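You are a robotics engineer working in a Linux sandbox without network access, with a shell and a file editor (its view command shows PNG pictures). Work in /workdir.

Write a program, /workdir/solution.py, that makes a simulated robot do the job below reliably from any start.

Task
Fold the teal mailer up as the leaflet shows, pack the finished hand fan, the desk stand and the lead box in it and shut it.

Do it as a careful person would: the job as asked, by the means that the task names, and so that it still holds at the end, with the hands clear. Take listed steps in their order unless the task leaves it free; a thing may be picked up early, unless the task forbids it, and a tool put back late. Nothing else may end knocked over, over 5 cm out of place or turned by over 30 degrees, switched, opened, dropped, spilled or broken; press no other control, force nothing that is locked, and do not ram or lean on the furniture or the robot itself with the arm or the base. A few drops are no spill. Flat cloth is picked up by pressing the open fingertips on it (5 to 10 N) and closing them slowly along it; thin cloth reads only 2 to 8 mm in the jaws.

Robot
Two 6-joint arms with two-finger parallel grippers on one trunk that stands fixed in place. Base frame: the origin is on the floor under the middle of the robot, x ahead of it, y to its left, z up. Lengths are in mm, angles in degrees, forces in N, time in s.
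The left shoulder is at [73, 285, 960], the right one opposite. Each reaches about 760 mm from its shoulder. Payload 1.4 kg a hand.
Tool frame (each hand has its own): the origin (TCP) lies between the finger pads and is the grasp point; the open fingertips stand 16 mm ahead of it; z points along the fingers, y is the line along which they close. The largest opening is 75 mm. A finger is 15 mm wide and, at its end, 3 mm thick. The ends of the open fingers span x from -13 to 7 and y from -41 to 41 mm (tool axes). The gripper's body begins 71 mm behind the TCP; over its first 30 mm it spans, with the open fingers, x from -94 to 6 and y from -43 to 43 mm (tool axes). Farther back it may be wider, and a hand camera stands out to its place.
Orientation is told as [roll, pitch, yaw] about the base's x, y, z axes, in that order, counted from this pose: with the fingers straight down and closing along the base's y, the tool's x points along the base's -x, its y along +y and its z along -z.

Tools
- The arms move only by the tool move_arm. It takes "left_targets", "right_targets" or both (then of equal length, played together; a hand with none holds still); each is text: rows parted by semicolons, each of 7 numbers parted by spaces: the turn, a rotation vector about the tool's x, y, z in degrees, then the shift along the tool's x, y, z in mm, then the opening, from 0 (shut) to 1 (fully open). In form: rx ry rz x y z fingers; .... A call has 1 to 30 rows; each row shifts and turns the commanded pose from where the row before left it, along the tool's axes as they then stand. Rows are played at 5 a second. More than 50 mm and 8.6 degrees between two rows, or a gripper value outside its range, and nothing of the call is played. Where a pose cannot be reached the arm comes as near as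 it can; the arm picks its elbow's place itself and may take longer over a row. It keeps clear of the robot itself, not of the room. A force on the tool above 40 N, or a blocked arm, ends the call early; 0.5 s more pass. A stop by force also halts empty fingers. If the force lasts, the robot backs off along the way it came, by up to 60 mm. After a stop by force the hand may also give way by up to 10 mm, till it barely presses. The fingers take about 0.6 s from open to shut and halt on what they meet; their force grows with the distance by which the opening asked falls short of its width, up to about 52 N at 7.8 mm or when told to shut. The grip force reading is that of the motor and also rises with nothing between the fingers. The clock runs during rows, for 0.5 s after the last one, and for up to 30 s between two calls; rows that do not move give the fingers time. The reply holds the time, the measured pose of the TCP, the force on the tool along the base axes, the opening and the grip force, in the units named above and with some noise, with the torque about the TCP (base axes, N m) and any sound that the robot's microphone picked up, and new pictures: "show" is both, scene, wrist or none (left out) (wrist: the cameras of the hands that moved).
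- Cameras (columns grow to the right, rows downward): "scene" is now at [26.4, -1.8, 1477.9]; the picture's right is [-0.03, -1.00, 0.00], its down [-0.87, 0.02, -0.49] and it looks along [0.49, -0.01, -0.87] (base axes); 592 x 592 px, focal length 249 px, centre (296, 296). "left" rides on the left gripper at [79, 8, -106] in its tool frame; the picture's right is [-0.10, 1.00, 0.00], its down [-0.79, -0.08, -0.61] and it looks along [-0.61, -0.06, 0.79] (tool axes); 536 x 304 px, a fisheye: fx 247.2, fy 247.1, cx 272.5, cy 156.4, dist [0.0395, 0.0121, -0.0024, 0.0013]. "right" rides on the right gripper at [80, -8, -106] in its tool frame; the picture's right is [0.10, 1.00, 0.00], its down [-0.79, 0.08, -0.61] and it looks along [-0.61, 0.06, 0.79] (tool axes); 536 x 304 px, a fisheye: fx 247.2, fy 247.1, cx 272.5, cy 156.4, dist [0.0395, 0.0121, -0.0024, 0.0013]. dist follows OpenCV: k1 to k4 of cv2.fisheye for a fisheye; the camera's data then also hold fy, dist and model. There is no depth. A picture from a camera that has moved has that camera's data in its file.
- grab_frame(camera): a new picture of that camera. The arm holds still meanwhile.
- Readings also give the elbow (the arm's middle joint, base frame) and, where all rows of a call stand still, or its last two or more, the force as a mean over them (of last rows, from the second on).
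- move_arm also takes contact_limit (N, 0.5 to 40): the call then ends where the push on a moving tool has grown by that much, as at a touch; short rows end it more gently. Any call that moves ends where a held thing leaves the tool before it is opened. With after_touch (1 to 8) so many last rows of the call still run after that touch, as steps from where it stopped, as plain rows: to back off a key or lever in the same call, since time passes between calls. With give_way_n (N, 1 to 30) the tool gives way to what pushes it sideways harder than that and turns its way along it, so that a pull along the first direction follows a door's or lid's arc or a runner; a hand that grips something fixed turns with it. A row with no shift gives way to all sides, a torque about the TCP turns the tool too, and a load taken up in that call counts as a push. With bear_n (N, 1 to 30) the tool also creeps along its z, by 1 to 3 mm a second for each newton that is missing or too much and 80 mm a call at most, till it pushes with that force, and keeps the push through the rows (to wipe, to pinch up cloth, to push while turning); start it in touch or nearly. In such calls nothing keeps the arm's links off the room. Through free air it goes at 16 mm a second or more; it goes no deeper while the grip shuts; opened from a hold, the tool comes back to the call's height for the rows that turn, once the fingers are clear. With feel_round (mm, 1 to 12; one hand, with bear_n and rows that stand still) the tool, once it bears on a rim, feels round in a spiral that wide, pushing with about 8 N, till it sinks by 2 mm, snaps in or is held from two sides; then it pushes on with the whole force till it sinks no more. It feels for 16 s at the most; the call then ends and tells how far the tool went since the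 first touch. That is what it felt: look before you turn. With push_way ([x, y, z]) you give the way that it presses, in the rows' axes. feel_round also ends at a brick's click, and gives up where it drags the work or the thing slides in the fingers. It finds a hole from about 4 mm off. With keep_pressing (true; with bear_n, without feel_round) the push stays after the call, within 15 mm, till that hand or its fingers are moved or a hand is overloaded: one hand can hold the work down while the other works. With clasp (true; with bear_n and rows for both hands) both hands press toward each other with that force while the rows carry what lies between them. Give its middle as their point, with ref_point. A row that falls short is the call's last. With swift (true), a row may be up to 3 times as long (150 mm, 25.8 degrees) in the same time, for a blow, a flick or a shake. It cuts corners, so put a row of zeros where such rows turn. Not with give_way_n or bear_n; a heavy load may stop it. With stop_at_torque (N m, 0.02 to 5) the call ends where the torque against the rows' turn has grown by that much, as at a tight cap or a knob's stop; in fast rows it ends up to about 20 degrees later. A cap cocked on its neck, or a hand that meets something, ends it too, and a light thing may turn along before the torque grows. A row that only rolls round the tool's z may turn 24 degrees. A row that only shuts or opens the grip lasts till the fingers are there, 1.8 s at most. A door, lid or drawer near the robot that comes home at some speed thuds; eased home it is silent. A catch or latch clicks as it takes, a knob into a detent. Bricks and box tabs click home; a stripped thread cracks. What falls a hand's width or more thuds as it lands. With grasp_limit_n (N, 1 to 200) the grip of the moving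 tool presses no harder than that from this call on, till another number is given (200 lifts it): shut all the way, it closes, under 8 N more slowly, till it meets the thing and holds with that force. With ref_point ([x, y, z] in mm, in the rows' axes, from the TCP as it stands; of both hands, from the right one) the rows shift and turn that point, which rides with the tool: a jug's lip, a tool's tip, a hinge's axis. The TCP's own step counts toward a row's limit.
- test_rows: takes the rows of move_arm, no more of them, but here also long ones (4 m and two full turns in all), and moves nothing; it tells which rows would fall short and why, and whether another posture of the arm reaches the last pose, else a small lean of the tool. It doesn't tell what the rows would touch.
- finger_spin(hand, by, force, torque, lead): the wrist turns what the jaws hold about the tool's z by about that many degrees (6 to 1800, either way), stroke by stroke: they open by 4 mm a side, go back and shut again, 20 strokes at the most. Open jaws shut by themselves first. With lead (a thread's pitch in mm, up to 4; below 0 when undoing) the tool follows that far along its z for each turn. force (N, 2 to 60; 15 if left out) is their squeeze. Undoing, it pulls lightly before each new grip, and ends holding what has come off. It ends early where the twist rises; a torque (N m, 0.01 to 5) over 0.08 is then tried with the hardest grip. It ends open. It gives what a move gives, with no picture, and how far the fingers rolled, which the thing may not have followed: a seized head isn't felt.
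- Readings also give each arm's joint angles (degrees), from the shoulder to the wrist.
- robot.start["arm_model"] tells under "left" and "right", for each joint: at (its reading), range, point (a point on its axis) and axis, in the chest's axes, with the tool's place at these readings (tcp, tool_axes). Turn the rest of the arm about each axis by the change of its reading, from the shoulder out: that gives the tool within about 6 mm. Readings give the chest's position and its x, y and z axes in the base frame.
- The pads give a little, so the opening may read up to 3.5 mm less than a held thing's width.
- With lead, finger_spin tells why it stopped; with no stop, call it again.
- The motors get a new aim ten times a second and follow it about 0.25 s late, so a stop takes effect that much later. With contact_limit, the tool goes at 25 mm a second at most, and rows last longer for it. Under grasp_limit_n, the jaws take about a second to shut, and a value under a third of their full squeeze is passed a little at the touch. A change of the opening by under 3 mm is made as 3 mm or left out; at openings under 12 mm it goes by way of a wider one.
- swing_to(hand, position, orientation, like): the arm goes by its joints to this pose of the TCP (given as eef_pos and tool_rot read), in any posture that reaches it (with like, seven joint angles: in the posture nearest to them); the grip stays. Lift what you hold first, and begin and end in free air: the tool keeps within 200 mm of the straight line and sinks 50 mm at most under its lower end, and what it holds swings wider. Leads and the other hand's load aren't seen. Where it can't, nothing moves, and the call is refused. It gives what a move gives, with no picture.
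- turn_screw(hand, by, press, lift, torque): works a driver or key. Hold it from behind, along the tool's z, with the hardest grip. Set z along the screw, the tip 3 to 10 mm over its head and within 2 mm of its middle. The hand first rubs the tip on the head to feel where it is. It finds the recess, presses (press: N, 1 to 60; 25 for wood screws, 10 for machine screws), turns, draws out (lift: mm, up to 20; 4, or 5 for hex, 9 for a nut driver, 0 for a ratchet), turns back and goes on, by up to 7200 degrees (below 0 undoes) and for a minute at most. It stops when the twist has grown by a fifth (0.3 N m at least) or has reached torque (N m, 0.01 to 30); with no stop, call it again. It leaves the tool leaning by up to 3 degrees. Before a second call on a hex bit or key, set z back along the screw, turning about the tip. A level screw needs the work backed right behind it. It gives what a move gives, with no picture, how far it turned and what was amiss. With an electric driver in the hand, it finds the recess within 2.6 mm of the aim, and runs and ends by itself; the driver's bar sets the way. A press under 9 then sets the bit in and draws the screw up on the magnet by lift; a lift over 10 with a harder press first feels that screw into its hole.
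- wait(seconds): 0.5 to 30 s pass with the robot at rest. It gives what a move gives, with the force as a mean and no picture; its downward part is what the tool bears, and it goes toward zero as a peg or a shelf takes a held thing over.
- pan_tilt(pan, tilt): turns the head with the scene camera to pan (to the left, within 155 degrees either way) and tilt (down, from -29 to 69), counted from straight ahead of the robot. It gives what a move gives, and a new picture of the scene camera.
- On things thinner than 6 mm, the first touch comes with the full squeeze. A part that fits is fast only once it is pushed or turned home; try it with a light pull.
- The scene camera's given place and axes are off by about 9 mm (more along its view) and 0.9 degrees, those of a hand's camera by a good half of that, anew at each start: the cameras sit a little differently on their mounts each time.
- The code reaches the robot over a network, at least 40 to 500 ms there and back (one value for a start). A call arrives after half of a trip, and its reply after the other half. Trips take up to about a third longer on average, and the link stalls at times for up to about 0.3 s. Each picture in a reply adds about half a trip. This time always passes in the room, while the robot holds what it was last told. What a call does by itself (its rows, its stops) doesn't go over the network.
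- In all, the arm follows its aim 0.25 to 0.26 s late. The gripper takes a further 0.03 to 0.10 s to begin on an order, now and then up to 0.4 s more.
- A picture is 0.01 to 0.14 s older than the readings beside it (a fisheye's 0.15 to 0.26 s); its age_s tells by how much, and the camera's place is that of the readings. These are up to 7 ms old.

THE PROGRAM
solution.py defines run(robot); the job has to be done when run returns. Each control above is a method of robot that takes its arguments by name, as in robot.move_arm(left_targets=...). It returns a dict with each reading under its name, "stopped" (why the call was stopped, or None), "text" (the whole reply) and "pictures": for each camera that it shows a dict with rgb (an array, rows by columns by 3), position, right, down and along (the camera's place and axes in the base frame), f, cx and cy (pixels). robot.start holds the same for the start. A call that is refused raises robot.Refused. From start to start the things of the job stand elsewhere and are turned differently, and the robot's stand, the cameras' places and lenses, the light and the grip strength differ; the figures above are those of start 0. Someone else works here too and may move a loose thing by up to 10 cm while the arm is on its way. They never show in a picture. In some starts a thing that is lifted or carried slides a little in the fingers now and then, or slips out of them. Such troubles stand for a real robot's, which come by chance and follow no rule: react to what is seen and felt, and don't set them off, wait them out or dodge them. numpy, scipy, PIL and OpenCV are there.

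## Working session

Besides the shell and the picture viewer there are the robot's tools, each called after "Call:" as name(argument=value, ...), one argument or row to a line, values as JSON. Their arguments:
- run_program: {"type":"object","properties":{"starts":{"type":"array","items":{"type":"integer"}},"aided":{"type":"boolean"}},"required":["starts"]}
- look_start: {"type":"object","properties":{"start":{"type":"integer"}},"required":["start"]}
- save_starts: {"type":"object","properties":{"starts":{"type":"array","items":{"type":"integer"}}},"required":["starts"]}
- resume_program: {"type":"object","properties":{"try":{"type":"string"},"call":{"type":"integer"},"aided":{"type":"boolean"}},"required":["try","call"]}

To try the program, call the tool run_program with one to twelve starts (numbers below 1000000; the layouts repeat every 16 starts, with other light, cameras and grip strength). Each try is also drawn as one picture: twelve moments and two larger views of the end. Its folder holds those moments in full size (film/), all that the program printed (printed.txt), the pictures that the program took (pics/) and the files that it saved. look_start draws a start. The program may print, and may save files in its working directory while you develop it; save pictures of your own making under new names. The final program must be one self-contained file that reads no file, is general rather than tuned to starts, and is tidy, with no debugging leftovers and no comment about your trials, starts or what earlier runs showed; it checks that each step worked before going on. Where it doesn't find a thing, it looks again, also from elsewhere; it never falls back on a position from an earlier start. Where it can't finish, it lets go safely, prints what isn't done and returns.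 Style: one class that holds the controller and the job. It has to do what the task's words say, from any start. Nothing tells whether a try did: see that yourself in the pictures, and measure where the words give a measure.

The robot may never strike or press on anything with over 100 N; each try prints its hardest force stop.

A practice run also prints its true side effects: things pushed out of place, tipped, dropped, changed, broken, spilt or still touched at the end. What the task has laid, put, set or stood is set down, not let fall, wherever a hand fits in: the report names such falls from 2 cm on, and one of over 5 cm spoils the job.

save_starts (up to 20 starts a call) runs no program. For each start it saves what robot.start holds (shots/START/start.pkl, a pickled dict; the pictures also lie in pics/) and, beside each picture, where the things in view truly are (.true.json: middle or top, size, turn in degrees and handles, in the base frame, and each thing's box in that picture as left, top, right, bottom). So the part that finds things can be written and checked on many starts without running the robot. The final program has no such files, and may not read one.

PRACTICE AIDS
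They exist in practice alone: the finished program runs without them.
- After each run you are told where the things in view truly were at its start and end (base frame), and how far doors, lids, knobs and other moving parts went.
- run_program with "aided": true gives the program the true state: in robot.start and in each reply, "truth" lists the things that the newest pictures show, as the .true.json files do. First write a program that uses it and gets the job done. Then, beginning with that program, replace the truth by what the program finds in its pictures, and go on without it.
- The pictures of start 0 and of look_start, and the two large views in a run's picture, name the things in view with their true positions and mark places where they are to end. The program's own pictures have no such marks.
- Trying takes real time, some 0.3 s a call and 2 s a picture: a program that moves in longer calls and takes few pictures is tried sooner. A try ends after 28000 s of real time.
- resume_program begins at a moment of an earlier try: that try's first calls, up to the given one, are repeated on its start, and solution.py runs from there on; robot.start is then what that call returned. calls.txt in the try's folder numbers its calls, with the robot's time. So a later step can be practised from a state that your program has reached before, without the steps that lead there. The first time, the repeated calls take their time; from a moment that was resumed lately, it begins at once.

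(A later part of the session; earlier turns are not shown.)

```bash
cd /workdir; cat dev/g0.py dev/g1.py
```

```text
"""Fold the teal mailer, pack the fan, the desk stand and the lead box in it, and shut it.

Lengths are in mm and angles in degrees.  The box frame has its origin on the table under the
middle of the mailer's floor, x toward the lid, y to the left and z up.
"""
import contextlib
import itertools
import math
import re

import cv2
import numpy as np
from scipy.ndimage import map_coordinates
from scipy.spatial.transform import Rotation

HANDS = ('left', 'right')
SIDE = {'left': 1, 'right': -1}
OTHER = {'left': 'right', 'right': 'left'}
X, Y, Z = np.eye(3)
TIP, OUTER_TIP = (0, 0, 16), (0, 37.5, 16)                   # spots of the left tool
HAND_CORNERS = np.array([(-95, -45, -50), (-95, 45, -50), (105, 0, -106), (-73, 0, -150)])
BODY = (860, 875), (168, 105)                                # how far ahead the robot's trunk ends, by height
DOWN = np.diag([-1.0, 1.0, -1.0])
CHEST = np.array([60, 0, 960.0])
TABLE = 740.0
CARD = 3.0
FRONT_CREASE = np.array([-64, 0, 1.5])

JOINT_RANGE = np.array([[-148, 173], [-88, 118], [2, 175], [-88, 88], [2, 178], [-118, 118]], float)
STIFFNESS = np.radians([75, 75, 75, 14, 12, 10])            # N m per degree
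FRICTION = np.array([[0.27, 0.2, 0.15, 1.1, 0.75, 0.9],      # degrees that a moving joint trails,
                     [0, 0.26, 0.32, 1.0, 0, 0]])           # and how that grows with its load
SAG = np.array([0, 0.17, -0.09, 0.75, 0.6, 1.9])            # of the links below their motors, degrees per N m
PLAY = np.array([0.48, 0.1, 0.12, 0.52, 0.5, 0.71])          # the share of a motor's lag that its link adds

# One half of the flat blank's outline, from the thumb notch round to the middle of the tuck flap.
OUTLINE = [(-128.3, 10), (-128.3, 109.8), (-125.8, 109.8), (-125.8, 144), (-112, 170), (-70, 170),
           (-65.5, 170), (-65.5, 179.5), (-61.5, 179.5), (-59, 249), (59, 249), (61.5, 179.5),
           (65.5, 179.5), (65.5, 170), (70, 170), (112, 170), (125.8, 144), (125.8, 109.8),
           (129, 109.8), (129, 101.7), (133, 101.7), (137.5, 116), (147, 131), (165, 147.5),
           (185, 158), (228, 158), (249, 101.7), (253.7, 101.7), (253.7, 98), (297, 98), (308, 93),
           (312, 83), (312, 0)]
BLANK = np.array(OUTLINE + [(x, -y) for x, y in OUTLINE[-2::-1]], float)

FAN, STAND, LEAD_BOX = 'hand fan', 'desk stand', 'lead box'
TAKER = {FAN: 'left', STAND: 'right', LEAD_BOX: 'right'}
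WIDTH = {FAN: 42, STAND: 36, LEAD_BOX: 36}                   # where they are held
SQUEEZE = {FAN: 35, STAND: 18, LEAD_BOX: 18}
BERTH = {FAN: (-17, 0), STAND: (42, 47), LEAD_BOX: (42, -47)}    # their places in the box
LIFT = 42                                                    # how high they are carried over the table

CELL = 4.0                                                   # of the maps of the table
GROUND = np.stack(np.broadcast_arrays(np.arange(-60, 980, CELL)[:, None], np.arange(-700, 700, CELL), TABLE), -1)


class Failed(Exception):
    """A step of the job could not be done."""


def vec(*values):
    return np.array(values, float)


def unit(v):
    return np.asarray(v, float) / np.linalg.norm(v)


def turn(axis, degrees):
    return Rotation.from_rotvec(unit(axis) * math.radians(degrees)).as_matrix()


def from_rotvec(degrees):
    return Rotation.from_rotvec(np.radians(degrees)).as_matrix()


def to_rotvec(matrix):
    return np.degrees(Rotation.from_matrix(matrix).as_rotvec())


def sind(degrees):
    return math.sin(math.radians(degrees))


def cosd(degrees):
    return math.cos(math.radians(degrees))


def between(a, b, share):
    """The pose that lies this share of the way from one pose (place, axes) to another."""
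    return a[0] + share * (b[0] - a[0]), a[1] @ from_rotvec(share * to_rotvec(a[1].T @ b[1]))


def apart(a, b):
    """The distance and the angle between two poses."""
    return vec(np.linalg.norm(b[0] - a[0]), np.linalg.norm(to_rotvec(a[1].T @ b[1])))


def off_trunk(p, R):
    """How far a hand at this pose is in front of the robot's trunk."""
    x, _, z = (p + HAND_CORNERS @ R.T).T
    return (x - np.interp(z, *BODY)).min()


def as_rows(path):
    """The text of the rows that lead through poses (place, axes, opening) from the first one on."""
    steps = ((*to_rotvec(a[1].T @ b[1]), *(b[0] - a[0]) @ a[1], b[2]) for a, b in zip(path, path[1:]))
    return '; '.join(' '.join(f'{value:.3f}' for value in step) for step in steps)


def leaning(out, near=0.0, yaw=0.0):
    """The left tool's axes when it leans outward and toward the robot, with its camera turned outward."""
    return from_rotvec(vec(-out, -near, 0)) @ turn(Z, -yaw) @ DOWN


def forward(hand, q):
    """The TCP's place and axes at these six joint angles, and the Jacobian there (m, rad)."""
    s = SIDE[hand]
    points = np.array([[60, 0, 960], [80, 0, 960], [80, 0, 1224], [325, 0, 1284], [399, 0, 1284],
                       [399, 0, 1284]], float) + 300 * s * Y
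    axes = np.array([-s * Z, Y, Y, Y, s * Z, -s * X])
    turns = from_rotvec(axes * (q - vec(0, 0, 90, 0, 90, 0))[:, None])
    R, p = np.eye(3), np.zeros(3)
    for i in range(6):
        shift = points[i] - turns[i] @ points[i]
        points[i], axes[i] = R @ points[i] + p, R @ axes[i]
        p, R = R @ shift + p, R @ turns[i]
    p = R @ vec(565.3, 300 * s, 1240) + p
    return p, R @ np.column_stack([-Z, Y, X]), np.vstack([np.cross(axes, p - points).T / 1000, axes.T])


def inverse(hand, p, R):
    """The six joint angles for a pose of the TCP, or None where it is out of reach."""
    s = SIDE[hand]
    wrist = p - 166.3 * R[:, 2] - 44 * R[:, 0] - vec(60, 300 * s, 960)
    yaw = math.atan2(wrist[1], wrist[0])
    ahead, across = vec(math.cos(yaw), math.sin(yaw), 0), vec(-math.sin(yaw), math.cos(yaw), 0)
    pitch = math.atan2(-R[2, 2], R[:, 2] @ ahead)
    link = ahead * math.cos(pitch) - Z * math.sin(pitch)
    reach, height = (wrist - 74 * link) @ ahead - 20, (wrist - 74 * link)[2]
    upper, fore, span = 264.0, math.hypot(245, 60), math.hypot(reach, height)
    if not upper - fore < span < upper + fore:
        return None
    lift = math.atan2(height, reach) + math.acos((upper ** 2 + span ** 2 - fore ** 2) / (2 * upper * span))
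    slope = math.atan2(height - upper * math.sin(lift), reach - upper * math.cos(lift)) - math.atan2(60, 245)
    level = np.cross(across, link)
    roll = math.atan2(R[:, 0] @ np.cross(R[:, 2], level), R[:, 0] @ level)
    swing = math.asin(np.clip(R[:, 2] @ across, -1, 1))
    bend = (pitch + slope + math.pi) % (2 * math.pi) - math.pi
    return np.degrees([-s * yaw, math.pi / 2 - lift, lift - slope, bend, math.pi / 2 + s * swing, -s * roll])


def slack(hand, p, R):
    """How many degrees the nearest joint is from the end of its range at a pose."""
    q = inverse(hand, p, R)
    if q is None:
        return -99.0
    return float(min((q - JOINT_RANGE[:, 0]).min(), (JOINT_RANGE[:, 1] - q).min(), q[2] - 22))


def within_reach(hand, p, R):
    """This pose, or the nearest one that the arm reaches by leaning the tool about its fingertips."""
    across = np.cross(Z, p - vec(60, 300 * SIDE[hand], 0))
    for lean in sorted(range(-40, 41, 2), key=abs):
        leaned = turn(across, lean) @ R
        place = p + 16 * (R - leaned)[:, 2]
        if slack(hand, place, leaned) > 3:
            return place, leaned
    raise Failed(f'the {hand} hand cannot reach {np.round(p)}')


def project(picture, place, axes, points):
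    """Pixels of points for a camera at this place, with these axes (right, down, along)."""
    d = (points - place) @ axes
    if 'dist' not in picture:
        return d[..., :2] / np.maximum(d[..., 2:], 1.0) * picture['f'] + vec(picture['cx'], picture['cy'])
    r = np.hypot(d[..., 0], d[..., 1]) + 1e-9
    t = np.arctan2(r, d[..., 2])
    bent = t * np.polyval([*picture['dist'][::-1], 1], np.minimum(t, 1.5) ** 2)
    return d[..., :2] * (bent / r)[..., None] * vec(picture['f'], picture['fy']) + vec(picture['cx'], picture['cy'])


def sample(image, pixels):
    return map_coordinates(image, [pixels[..., 1] - 0.5, pixels[..., 0] - 0.5], order=1, cval=np.nan)


def colours(picture):
    """How teal, how bright and how blue each pixel is."""
    r, g, b = np.moveaxis(cv2.GaussianBlur(picture['rgb'].astype(np.float32), (0, 0), 0.7), -1, 0)
    return (g - r) / (g + r + 20), (r + g + b) / 3, (b - g) / (b + g + 20)


def camera_axes(picture):
    u, _, v = np.linalg.svd(np.column_stack([picture['right'], picture['down'], picture['along']]))
    return u @ v


def along_polygon(corners, spacing):
    """Points along a polygon's longer sides, and the sides' directions there."""
    points, ways = [], []
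    for a, b in zip(corners[:-1], corners[1:]):
        count = int(np.linalg.norm(b - a) / spacing - 0.4)
        points += [a + (b - a) * (i + 0.5) / count for i in range(count)]
        ways += [unit(b - a)] * max(count, 0)
    return np.array(points), np.array(ways)


def prism(outline, low=0.0, high=CARD):
    return np.array([(x, y, z) for z in (low, high) for x, y in outline], float)


def block(x0, x1, y0, y1, low=0.0, high=CARD):
    return prism([(x0, y0), (x1, y0), (x1, y1), (x0, y1)], low, high)


def panel_list():
    """Each panel's name, the panel that it hangs on, a point of its crease, the crease's axis and its shape."""
    flap = [(253.7, 98), (297, 98), (308, 93), (312, 83)]
    ear = prism([(67, 109.8), (125.8, 109.8), (125.8, 144), (112, 170), (67, 170)])
    wing = prism([(133, 101.7), (137.5, 116), (147, 131), (165, 147.5), (185, 158), (228, 158), (249, 101.7)])
    panels = [('floor', None, (64, 0), Y, block(-64, 64, -113.3, 113.3)),
              ('front', 'floor', (-64, 0), Y, block(-128.3, -64, -109.8, 109.8)),
              ('back', 'floor', (64, 0), -Y, block(64, 129, -109.8, 109.8)),
              ('lid', 'back', (129, 0), -Y, block(129, 253.7, -101.7, 101.7)),
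              ('flap', 'lid', (253.7, 0), -Y, prism(flap + [(x, -y) for x, y in flap[::-1]]))]
    for hand, s in SIDE.items():
        panels += [(f'{hand}_{name}', parent, (0, s * y), s * X, shape * (1, s, 1)) for name, parent, y, shape in (
            ('front_ear', 'front', 109.8, ear * (-1, 1, 1)), ('back_ear', 'back', 109.8, ear),
            ('outer', 'floor', 113.3, block(-65.5, 65.5, 113.3, 178.3)),
            ('top', hand + '_outer', 178.3, block(-61.5, 61.5, 178.3, 185)),
            ('inner', hand + '_top', 185, block(-60, 60, 185, 249)), ('wing', 'lid', 101.7, wing))]
    return panels


PANELS = panel_list()

# The things as convex solids; the fan's x points to the end of its handle.
SHAPES = {FAN: [prism([(35 * cosd(a) - 52.5, 35 * sind(a)) for a in range(0, 360, 30)], 0, 44)]
          + [block(x, x + 36, -21, 21, 0, 28) for x in (-20.5, 15.5, 51.5)],
          STAND: [block(-34, 34, -19, 19), block(-25, 25, -18, 18, 0, 26)],
          LEAD_BOX: [block(-37.5, 37.5, -18, 18, 0, 22)]}


def folded(angles):
    """The mailer's panels in the box frame; the floor's angle tips it about the back wall's crease."""
    frames, solids = {None: (np.zeros(3), np.eye(3))}, []
    turns = from_rotvec([axis * angles.get(name, 0.0) for name, _, _, axis, _ in PANELS])
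    for (name, parent, crease, _, shape), T in zip(PANELS, turns):
        (p, R), crease = frames[parent], vec(*crease, CARD / 2)
        p, R = frames[name] = p + R @ (crease - T @ crease), R @ T
        solids.append(shape @ R.T + p)
    return solids


def placed(solids, place, axes):
    return [solid @ axes.T + place for solid in solids]


def paint(outlines, shape):
    """A mask of the convex hulls of these sets of (column, row) points."""
    mask = np.zeros(shape, np.uint8)
    for outline in outlines:
        points = np.round((np.clip(outline, -3000, 3000) - 0.5) * 16).astype(np.int32)
        cv2.fillConvexPoly(mask, cv2.convexHull(points), 1, shift=4)
    return mask


def grown(mask, cells):
    """A mask widened by so many cells, or narrowed where that is below zero."""
    disc = cv2.getStructuringElement(cv2.MORPH_ELLIPSE, (2 * abs(round(cells)) + 1,) * 2)
    return (cv2.dilate if cells > 0 else cv2.erode)(mask.astype(np.uint8), disc) > 0


def footprint(solids):
    """The cells of the table's map that lie under these solids."""
    return paint([(solid - GROUND[0, 0])[:, 1::-1] / CELL + 0.5 for solid in solids], GROUND.shape[:2]) > 0


def stencil(solids, yaw):
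    """The footprint of solids round the origin, as a kernel for the table's map."""
    half = int(max(np.abs(solid[:, :2]).max() for solid in solids) * 1.42 / CELL) + 6
    outlines = [solid[:, 1::-1] / CELL + half + 0.5 for solid in placed(solids, 0, turn(Z, yaw))]
    return paint(outlines, (2 * half + 1,) * 2).astype(np.float32)


def best_match(ground, solids, yaws):
    """The score, place and yaw at which solids best cover what is marked on a map, and nothing round it is."""
    best = (-1.0,)
    for yaw in yaws:
        shape = stencil(solids, yaw)
        score = cv2.filter2D(ground.astype(np.float32), -1, (1.5 * shape - 0.5 * grown(shape, 4)) / shape.sum(),
                             borderType=cv2.BORDER_CONSTANT)
        best = max(best, (score.max(), score.argmax(), yaw))
    return best[0], GROUND.reshape(-1, 3)[best[1]].copy(), float(best[2])


def fit_shape(picture, colour, solids, guess, spread, ignore=None):
    """The parameters at which solids(parameters) cover what has this colour in a picture.

    Also gives the share of the shape that shows in that colour, and the share that is belied.
    """
    fine, coarse = (3, 1) if picture['name'] == 'scene' else (1, 2)
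    share, known = picture[colour]
    pixels = project(picture, *picture['view'], np.vstack(solids(guess)))
    size = np.array(known.shape[::-1])
    low = np.clip(pixels.min(0) - 28 * coarse, 0, size - 8).astype(int)
    count = np.maximum((np.minimum(pixels.max(0) + 28 * coarse, size) - low) // coarse, 4).astype(int)
    window = np.s_[low[1]:low[1] + count[1] * coarse, low[0]:low[0] + count[0] * coarse]

    def shrunk(image):
        return cv2.resize(image.astype(np.float32), tuple(count), interpolation=cv2.INTER_AREA)

    def drawn(x):
        parts = solids(x)
        points = (project(picture, *picture['view'], np.vstack(parts)) - low) * fine
        return shrunk(paint(np.split(points, np.cumsum([len(p) for p in parts[:-1]])), count[::-1] * coarse * fine))

    share, known = shrunk(share[window]), shrunk((known if ignore is None else known & ~ignore)[window])
    x = guess
    for blur in (8, 8, 6, 6, 4, 4, 3, 2, 1.5, 1, 1):
        def misses(image):
            return cv2.GaussianBlur(image * known, (0, 0), blur)[::int(blur), ::int(blur)].ravel() * int(blur)

        now, steps = drawn(x), np.diag(spread * (0.06 + 0.03 * blur))
        slope = np.array([misses(drawn(x + step) - drawn(x - step)) for step in steps]) / (0.12 + 0.06 * blur)
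        change = np.linalg.solve(slope @ slope.T + 2 * np.eye(len(x)), slope @ misses(share - now) + 2 * (guess - x) / spread)
        x = x + spread * change / max(1.0, np.abs(change).max())
    now = drawn(x)
    near = grown(now > 0.5, 6)
< truncated lines 329-465 >
...ly['text']) or [row for _, row, _, _ in short]
            last = min([last] + [first + max(int(row), 1) for row in ended])
            for hand, path in paths.items():
                self.command[hand] = path[last][:2]
            for hand, _, *missing in short:
                row = apart(paths[hand][last - 1], paths[hand][last]) * (1, 3)
                share = vec(*missing) * (1, 3) @ row / (row @ row + 1e-6)
                self.command[hand] = between(paths[hand][last], paths[hand][last - 1], min(share, 1))
                self.goal[hand] = self.pose(hand)
            if reply['stopped']:
                self.resume(aims)
            if reply['stopped'] or short:
                break
        return reply, numbers[last - 1]

    def resume(self, moved):
        """After a stop, the robot commands the measured poses; a hand that holds the work presses again."""
        self.command = {hand: self.read_pose(hand) for hand in HANDS}
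        for hand in HANDS:
            if hand in moved:
                self.goal[hand] = self.pose(hand)
                self.push[hand], self.trim[hand], self.heading[hand] = np.zeros(3), np.zeros(6), np.zeros(6)
            elif self.push[hand].any():
                push = self.push[hand]
                self.play({hand: [self.aim(hand, *self.goal[hand], self.opening[hand], push * t) for t in (0.3, 0.7, 1)]})

    def settle(self, *hands, within=1.5, tries=3, most=2.0):
        """Take out what is left of the joints' lag; a wrist joint is led by so many degrees at the most."""
        for _ in range(tries):
            late = [hand for hand in hands if apart(self.pose(hand), self.goal[hand])[0] > within]
            if not late:
                return
            for hand in late:
                lag = self.joints_for(hand, *self.goal[hand]) - self.read_joints(hand)
                far = np.abs(lag) > vec(0.08, 0.08, 0.1, 0.2, 0.2, 0.4)
                onward = far & (lag * self.heading[hand] > 0.9 * np.abs(lag))
                limit = vec(2, 2, 2, most, most, most)
                self.trim[hand] = np.clip(self.trim[hand] + np.where(onward, lag, 0), -limit, limit)
                self.heading[hand] = np.where(far, np.sign(lag), self.heading[hand])
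            self.move(**{hand: [()] for hand in late})

    # ------------------------------------------------------------------ frames

    def axes(self):
        return turn(Z, self.yaw)

    def to_base(self, point):
        return self.origin + np.asarray(point, float) @ self.axes().T

    def to_box(self, point):
        return (point - self.origin) @ self.axes()

    def at(self, point, R, opening=None, push=(0, 0, 0), spot=(0, 0, 16)):
        """The waypoint that puts a spot of the tool at a point of the box frame."""
        R = self.axes() @ R
        return self.to_base(point) - R @ vec(*spot), R, opening, self.axes() @ vec(*push)

    def where(self, hand, spot=(0, 0, 16)):
        p, R = self.pose(hand)
        return self.to_box(p + R @ vec(*spot))

    # ------------------------------------------------------------------ the cameras

    def shot(self, camera, reply=None):
        """A picture, with the camera's calibrated place and axes added to it."""
        if camera != 'scene':
            self.call('wait', seconds=0.5)                   # a hand's picture is older than its readings
        reply = reply or self.call('grab_frame', camera=camera)
        picture = dict(reply['pictures'][camera], name=camera)
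        picture['teal'], picture['bright'], picture['blue'] = colours(picture)
        place, axes = vec(*picture['position']), camera_axes(picture)
        if camera == 'scene':
            picture['view'] = self.head or (place, axes)
        else:
            (p, R), q = self.read_pose(camera), self.read_joints(camera)
            told = None if self.push[camera].any() else inverse(camera, *self.command[camera])
            picture['lag'] = self.trail(camera, q) if told is None else np.clip(told - q, -2.4, 2.4)
            picture['joints'], picture['mount'] = q, (R.T @ (place - p), R.T @ axes)
            picture['view'] = self.hand_view(picture, self.error[camera])
        if camera in self.table_colour:
            self.classify(picture)
        return picture

    def hand_view(self, picture, error):
        p, R = self.true_pose(picture['name'], picture['joints'], error, picture['lag'])
        return p + R @ (picture['mount'][0] + error[10:13]), R @ from_rotvec(error[13:]) @ picture['mount'][1]

    def find_blank(self, picture):
        """Place the flat blank by laying its shape over the teal on the table."""
        teal = self.ground_map(picture, (picture['teal'] > 0.12) & (picture['blue'] < 0.09))
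        score, self.origin, self.yaw = best_match(teal, folded({}), range(-70, 71, 2))
        return score > 0.7

    def fit_blank(self, picture):
        """The camera's place and axes in the box frame, from the flat blank's outline.

        Also gives the weight matrix of that estimate; None where too little of the outline shows.
        """
        points, ways = along_polygon(np.c_[BLANK, np.full(len(BLANK), CARD)], 6)
        outward = np.cross(Z, ways)
        place, axes = self.to_box(picture['view'][0]), self.axes().T @ picture['view'][1]
        spread = vec(20, 20, 20, 5, 5, 5) if picture['name'] != 'scene' else vec(15, 15, 15, 2, 2, 2)

        def pixels(x, p):
            return project(picture, place + x[:3], from_rotvec(x[3:]) @ axes, p)

        x = np.zeros(6)
        for reach in (30, 25, 20, 12, 8, 5, 4, 3) if picture['name'] != 'scene' else (8, 5, 3, 3):
            uv = pixels(x, points)
            normal = (pixels(x, points + ways) - uv)[:, ::-1] * vec(1, -1)
            normal /= np.linalg.norm(normal, axis=1)[:, None]
            normal *= np.sign(np.sum(normal * (pixels(x, points + outward) - uv), 1))[:, None]
            s = np.arange(-reach - 3, reach + 3.1, 0.5)
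            line = uv[:, None] + s[None, :, None] * normal[:, None]
            teal, bright = sample(picture['teal'], line), sample(picture['bright'], line)
            border = (teal[:, :-12] > 0.13) & (teal[:, 12:] < 0.04) & (bright[:, 12:] > 0.9 * bright[:, :-12])
            drop = np.nan_to_num(np.where(border, teal[:, 4:-8] - teal[:, 8:-4], 0))
            drop *= np.exp(-0.5 * (s[6:-6] / reach) ** 2)
            good = drop.max(1) > 0.03
            if good.sum() < 40:
                return None
            first = drop.argmax(1)[good]
            across = np.take_along_axis(teal[good], first[:, None] + np.arange(13), 1)
            share = np.clip((across - across[:, -1:]) / (across[:, :1] - across[:, -1:]), 0, 1).sum(1)
            found = uv[good] + (s[first] + 0.5 * share - 0.25)[:, None] * normal[good]
            prior = (reach / 3 / spread) ** 2
            for _ in range(4):
                miss = np.array([np.sum((pixels(x + 0.01 * d, points[good]) - found) * normal[good], 1)
                                 for d in np.vstack([np.zeros(6), np.eye(6)])])
                slope, weight = (miss[1:] - miss[0]) / 0.01, 1 / (1 + (4 * miss[0] / reach) ** 2)
                information = (slope * weight) @ slope.T + np.diag(prior)
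                x = x - np.linalg.solve(information, slope @ (weight * miss[0]) + prior * x)
        if np.median(np.abs(miss[0])) > 0.8:
            return None
        return place + x[:3], from_rotvec(x[3:]) @ axes, information

    @staticmethod
    def find_fingertips(pictures):
        """The pixels of the two open fingertips: the ends of what is dark in all of the pictures."""
        green = np.percentile([p['rgb'][..., 1] for p in pictures], 70, axis=0).astype(np.float32)
        green = cv2.resize(cv2.GaussianBlur(green, (0, 0), 0.6), None, fx=4, fy=4, interpolation=cv2.INTER_CUBIC)
        tips = []
        for sign in (-1, 1):
            u, v = np.round(4 * project(pictures[0], *pictures[0]['mount'], vec(7, 39 * sign, 16))).astype(int)
            window = green[v - 100:v + 200, u - 130:u + 130]
            dark = window < (np.percentile(window, 3) + np.percentile(window, 65)) / 2
            _, labels = cv2.connectedComponents(dark.astype(np.uint8))
            finger = np.bincount(labels[-1][labels[-1] > 0], minlength=1).argmax()
            rows, columns = np.nonzero((labels == finger) & dark)
            if not len(rows) or rows.min() == 0:
                return None
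            tips.append(vec(columns[rows < rows.min() + 6].mean() + 0.5 + u - 130, rows.min() + v - 100) / 4)
        return np.array(tips)

    def solve_calibration(self, sights, tips):
        """Fit both arms' misreadings, their cameras' mounts and the blank's place to the sights."""
        spread = vec(0.7, 0.4, 0.4, 3, 1.6, 1.8, 1.6, 1.6, 1.6, 0.35, 4, 4.5, 5, 0.5, 0.4, 0.4)
        usual = vec(0, 0.16, 0.06, 0.96, 0, 0, -0.7, 0, -1.4, -1, 0, 0, 0, 0, 0, 0)
        weights = []
        for picture, fit in sights:
            loose = np.diag(vec(7, 7, 8, 0.7, 0.7, 0.7) ** 2)
            if picture['name'] != 'scene':
                J = forward(picture['name'], picture['joints'])[2]
                lever = np.cross(J[3:].T, (picture['view'][0] - forward(picture['name'], picture['joints'])[0]) / 1000).T
                J = np.vstack([self.axes().T @ (J[:3] + lever) * 17.45, self.axes().T @ J[3:]]) * vec(.05, .07, .06, .35, .22, .25)
                loose = J @ J.T + np.diag(vec(0.4, 0.4, 0.4, 0.05, 0.05, 0.05) ** 2)
            weights.append(np.linalg.cholesky(np.linalg.inv(np.linalg.inv(fit[2]) + loose)).T)

        def misses(x):
            errors = {'left': x[:16], 'right': x[16:32]}
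            origin, axes = vec(x[32], x[33], TABLE), turn(Z, x[34])
            out = []
            for (picture, fit), weight in zip(sights, weights):
                hand = picture['name']
                place, view = picture['view'] if hand == 'scene' else self.hand_view(picture, errors[hand])
                out.append(weight @ np.r_[(place - origin) @ axes - fit[0], to_rotvec(axes.T @ view @ fit[1].T)])
            for hand, error in errors.items():
                home = forward(hand, inverse(hand, vec(350, 320 * SIDE[hand], 850), DOWN))[2][:3] * 17.45
                out.append((error - usual + np.r_[np.zeros(6), home @ error[:6], np.zeros(7)]) / spread)
                if tips[hand] is not None:
                    picture = next(p for p, _ in sights if p['name'] == hand)
                    place, view = picture['mount'][0] + error[10:13], from_rotvec(error[13:]) @ picture['mount'][1]
                    out.append((project(picture, place, view, np.array([[7, -39, 16], [7, 39, 16]])) - tips[hand]).ravel() / 0.5)
            return np.concatenate(out)

        x = np.r_[self.error['left'], self.error['right'], self.origin[:2], self.yaw]
        for _ in range(4):
            miss = misses(x)
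            slope = np.array([misses(x + 0.01 * d) - miss for d in np.eye(len(x))]) / 0.01
            trust = 1 / (1 + (miss / 4) ** 2) if _ > 0 else 1
            x = x - np.linalg.solve((slope * trust) @ slope.T, slope @ (trust * miss))
        self.error = {'left': x[:16], 'right': x[16:32]}
        self.origin, self.yaw = vec(x[32], x[33], TABLE), x[34]
        return misses(x)

    @staticmethod
    def round_blank(picture, fit):
        """The colours of the table just outside the flat blank."""
        points, ways = along_polygon(np.c_[BLANK, np.zeros(len(BLANK))], 10)
        pixels = project(picture, *fit[:2], points + 22 * np.cross(Z, ways))
        found = np.nan_to_num([sample(layer.astype(float), pixels) for layer in np.moveaxis(picture['rgb'], -1, 0)]).T
        return found[(found[:, 0] > 1.05 * found[:, 2]) & (found[:, 0] > 70)]

    def park(self, *hands):
        self.move(**{hand: [(vec(240, 430 * SIDE[hand], 960), DOWN, 1.0, np.zeros(3))] for hand in hands}, step=45)

    def view_poses(self, hand, count=8):
        """Poses, as unlike each other as can be, from which a hand's camera sees most of the flat blank."""
        picture, mirror, poses = self.shot(hand), vec(1, SIDE[hand], 1), []
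        outline = self.to_base(along_polygon(np.c_[BLANK, np.zeros(len(BLANK))], 12)[0])
        for x, y, *lean in itertools.product((350, 440, 530), (40, 220), (0, 30, 60), (-15, 10, 35), (-30, 20, 70)):
            R = leaning(*lean) * mirror * mirror[:, None]
            p = vec(x, y, TABLE + 125) * mirror
            pixels = project(picture, p + R @ picture['mount'][0], R @ picture['mount'][1], outline)
            if (slack(hand, p, R) > 12 and ((p + HAND_CORNERS @ R.T).min(0) > (215, -999, TABLE + 80)).all()
                    and ((pixels > 10) & (pixels < (526, 294))).all(1).mean() > 0.5):
                poses.append((inverse(hand, p, R) * (2, 2, 1.5, 1, 1, 0.6), p, R))
        chosen = poses[len(poses) // 2:][:1]
        while len(chosen) < min(count, len(poses)):
            chosen.append(max(poses, key=lambda pose: min(np.linalg.norm(pose[0] - other[0]) for other in chosen)))
        return [pose[1:] for pose in sorted(chosen, key=lambda pose: pose[0][5])]

    def sight_blank(self):
        """A scene picture that shows the flat blank, and the camera's place as it follows from the blank's outline."""
        self.head = None
        for pan, tilt in ((0, 58), (0, 66), (20, 55), (-20, 55)):
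            picture = self.shot('scene', self.call('pan_tilt', pan=pan, tilt=tilt))
            fit = self.find_blank(picture) and self.fit_blank(picture)
            if fit:
                return picture, fit
        raise Failed('the mailer was not found')

    def calibrate(self):
        """Use the flat blank as the target that calibrates the arms and all three cameras.

        Tells whether it has lain still meanwhile.
        """
        sights, tips = [self.sight_blank()], {}
        for hand in HANDS:
            pictures = []
            for p, R in self.view_poses(hand):
                self.travel(hand, (p, R, 1.0), (p, R), step=45)
                pictures.append(self.shot(hand))
            self.rise(hand)
            self.park(hand)
            tips[hand] = self.find_fingertips(pictures)
            fits = [(picture, fit) for picture in pictures for fit in [self.fit_blank(picture)] if fit]
            if len(fits) < 2:
                return False
            sights += fits
        miss = self.solve_calibration(sights, tips)
        self.head = self.to_base(sights[0][1][0]), self.axes() @ sights[0][1][1]
        self.goal = {hand: self.pose(hand) for hand in HANDS}
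        for camera in ('scene', *HANDS):
            self.table_colour[camera] = np.median(np.vstack([self.round_blank(*s) for s in sights if s[0]['name'] == camera]), 0)
        self.debug('calibrated', ''.join(p['name'][0] for p, _ in sights), np.round(np.std(miss), 2), np.round(np.abs(miss).max(), 2), self.origin, self.yaw)
        again = self.fit_blank(self.shot('scene'))
        self.debug('again', again and apart(again, sights[0][1]))
        return bool(again) and apart(again, sights[0][1])[0] < 14
```

```bash
cd /workdir; tail -n 5 dev/g0.py; sed -n 1,140p dev/g1.py
```

```text
    now = drawn(x)
    near = grown(now > 0.5, 6)
    return x, (now * known * share).sum() / (now.sum() + 1), (np.abs(now - share) * known)[near].sum() / (now.sum() + 1)


class MailerJob:
    def __init__(self, robot):
        self.robot = robot
        self.reading = robot.start
        self.command = {hand: self.read_pose(hand) for hand in HANDS}
        self.goal = dict(self.command)
        self.opening = {hand: min(1.0, self.reading[hand + '_opening'] / 75) for hand in HANDS}
        self.heading = {hand: np.zeros(6) for hand in HANDS}
        self.push = {hand: np.zeros(3) for hand in HANDS}
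        self.trim = {hand: np.zeros(6) for hand in HANDS}
        self.error = {hand: np.zeros(16) for hand in HANDS}
        self.origin, self.yaw, self.angles = vec(350, 0, TABLE), 0.0, {}
        self.places, self.awkward, self.cramped, self.table_colour = {}, set(), set(), {}
        self.head = self.other_teal = self.free = self.work = self.far = self.first = None
        self.held = self.grip = self.carried = self.seat = None
        self.clicks, self.tabs_home = 0, {}

    # ------------------------------------------------------------------ the arms

    def call(self, control, **arguments):
        reply = getattr(self.robot, control)(**arguments)
        if 'left_eef_pos' in reply:
            self.reading = reply
        self.clicks += reply['text'].count('click')
        return reply

    def read_pose(self, hand):
        angles = Rotation.from_euler('xyz', self.reading[hand + '_tool_rot'], degrees=True)
        return vec(*self.reading[hand + '_eef_pos']), angles.as_matrix() @ DOWN

    def read_joints(self, hand):
        q = inverse(hand, *self.read_pose(hand))
        return np.delete(vec(*self.reading[hand + '_joint angles']), 2) if q is None else q

    @staticmethod
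    def weight_torque(hand, q):
        """The torque that a kilogram at the hand's middle puts on each joint."""
        _, R, J = forward(hand, q)
        return -9.81 * (J[2] + np.cross(J[3:].T, R @ vec(-0.04, 0, -0.11))[:, 2])

    def trail(self, hand, q):
        """By how much friction holds each joint back from its command."""
        return (FRICTION[0] + FRICTION[1] * np.abs(self.weight_torque(hand, q))) * self.heading[hand]

    def misreading(self, hand, q, error, lag):
        """By how much the joints truly stand off their readings."""
        return error[:6] + SAG * self.weight_torque(hand, q) - PLAY * lag

    def true_pose(self, hand, q, error, lag):
        """Where the TCP is at these readings; the error holds the joints' offsets and the shoulder's."""
        p, R, _ = forward(hand, q + self.misreading(hand, q, error, lag))
        tilt = turn(Y, error[9])
        return CHEST + tilt @ (p - CHEST) + error[6:9], tilt @ R

    def pose(self, hand):
        q = self.read_joints(hand)
        return self.true_pose(hand, q, self.error[hand], self.trail(hand, q))

    def joints_for(self, hand, p, R):
        """The readings at which the TCP truly has this pose."""
        error, tilt = self.error[hand], turn(Y, -self.error[hand][9])
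        q = inverse(hand, *within_reach(hand, CHEST + tilt @ (p - error[6:9] - CHEST), tilt @ R))
        return q - self.misreading(hand, q, error, self.trail(hand, q))

    def swing(self, hand, p, R):
        """Go to a pose through free air, which also makes the commanded pose known."""
        self.heading[hand] = np.sign(self.joints_for(hand, p, R) - self.read_joints(hand))
        q = self.joints_for(hand, p, R)
        self.command[hand] = forward(hand, q + self.trail(hand, q))[:2]
        angles = Rotation.from_matrix(self.command[hand][1] @ DOWN).as_euler('xyz', degrees=True)
        self.call('swing_to', hand=hand, position=self.command[hand][0].tolist(), orientation=angles.tolist(),
                  like=np.insert(q, 2, 0).tolist())
        self.goal[hand], self.push[hand], self.trim[hand] = (p, R), np.zeros(3), np.zeros(6)

    def move(self, left=None, right=None, step=25.0, **options):
        """Take one hand or both through waypoints (place, axes, opening, force on the work).

        What a waypoint leaves out stays as it is.  Each joint is led by what friction and the
        force will hold it back.
        """
        ways = {}
        for hand, way in (('left', left), ('right', right)):
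            if way is not None:
                ways[hand] = [(*self.goal[hand], self.opening[hand], self.push[hand])]
                for point in way:
                    point = (*point, None, None, None, None)[:4]
                    ways[hand].append(tuple(old if new is None else new for old, new in zip(ways[hand][-1], point)))
        rows = {hand: [] for hand in ways}
        for i in range(1, max(map(len, ways.values()))):
            legs = {hand: (way[min(i, len(way)) - 1], way[min(i, len(way) - 1)]) for hand, way in ways.items()}
            count = max(1, *(((apart(a, b) + (2.5 * np.linalg.norm(b[3] - a[3]), 0)) / (step, 6.5)).max() for a, b in legs.values()))
            for hand, (a, b) in legs.items():
                rows[hand] += [(*between(a, b, t), b[2], a[3] + t * (b[3] - a[3]))
                               for t in np.linspace(0, 1, math.ceil(count - 1e-6) + 1)[1:]]
        for hand, way in ways.items():
            if apart(way[0], way[-1])[0] > 45:
                self.trim[hand] = np.zeros(6)
            if not way[1][3].any():
                self.goal[hand] = self.pose(hand)
        total, first = len(next(iter(rows.values()))), 0
        while first < total:
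            reply, played = self.play({hand: [self.aim(hand, *row) for row in rows[hand][first:first + 24]] for hand in ways},
                                      **options)
            if reply['stopped'] and (self.carried or 'left the tool' not in reply['stopped']):
                break
            first += played
        return reply

    def aim(self, hand, p, R, opening, push):
        """The pose to command so that the hand comes to (p, R) and pushes with this force."""
        change = self.joints_for(hand, p, R) - self.joints_for(hand, *self.goal[hand])
        self.heading[hand] = np.clip(self.heading[hand] + change / 0.15, -1, 1)
        q = self.joints_for(hand, p, R)
        arm = forward(hand, q)[2].T @ np.vstack([np.eye(3), np.cross(R[:, 2] * 0.016, np.eye(3)).T])
        self.goal[hand], self.opening[hand], self.push[hand] = (p, R), opening, push
        q = q + self.trail(hand, q) + arm @ push / STIFFNESS + self.trim[hand]
        p, R, _ = forward(hand, np.clip(q, JOINT_RANGE[:, 0] + 1, JOINT_RANGE[:, 1] - 1))
        return p - X * min(0, off_trunk(p, R)), R, opening

    def play(self, aims, **options):
        """Send commanded poses as rows, dividing those that are too long; also tells how many were played."""
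        paths, numbers = {hand: [self.command[hand]] for hand in aims}, []
        for number, poses in enumerate(zip(*aims.values()), 1):
            legs = [(path, path[-1], pose) for path, pose in zip(paths.values(), poses)]
            parts = math.ceil(max(1, *((apart(a, b) / (48, 8.4)).max() for _, a, b in legs)))
            numbers += [number] * parts
            for path, a, b in legs:
                path += [(*between(a, b, (k + 1) / parts), b[2]) for k in range(parts)]
        for first in range(0, len(numbers), 30):
            last = min(first + 30, len(numbers))
            reply = self.call('move_arm', **{hand + '_targets': as_rows(path[first:last + 1]) for hand, path in paths.items()},
                              **options)
            short = re.findall(r'(left|right) hand out of reach.*?\(row (\d+):.*?short by ([\d.]+) mm and ([\d.]+)', reply['text'])
            ended = re.findall(r'stopped in row (\d+)', reply['text']) or [row for _, row, _, _ in short]
            last = min([last] + [first + max(int(row), 1) for row in ended])
            for hand, path in paths.items():
                self.command[hand] = path[last][:2]
            for hand, _, *missing in short:
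                row = apart(paths[hand][last - 1], paths[hand][last]) * (1, 3)
                share = vec(*missing) * (1, 3) @ row / (row @ row + 1e-6)
```

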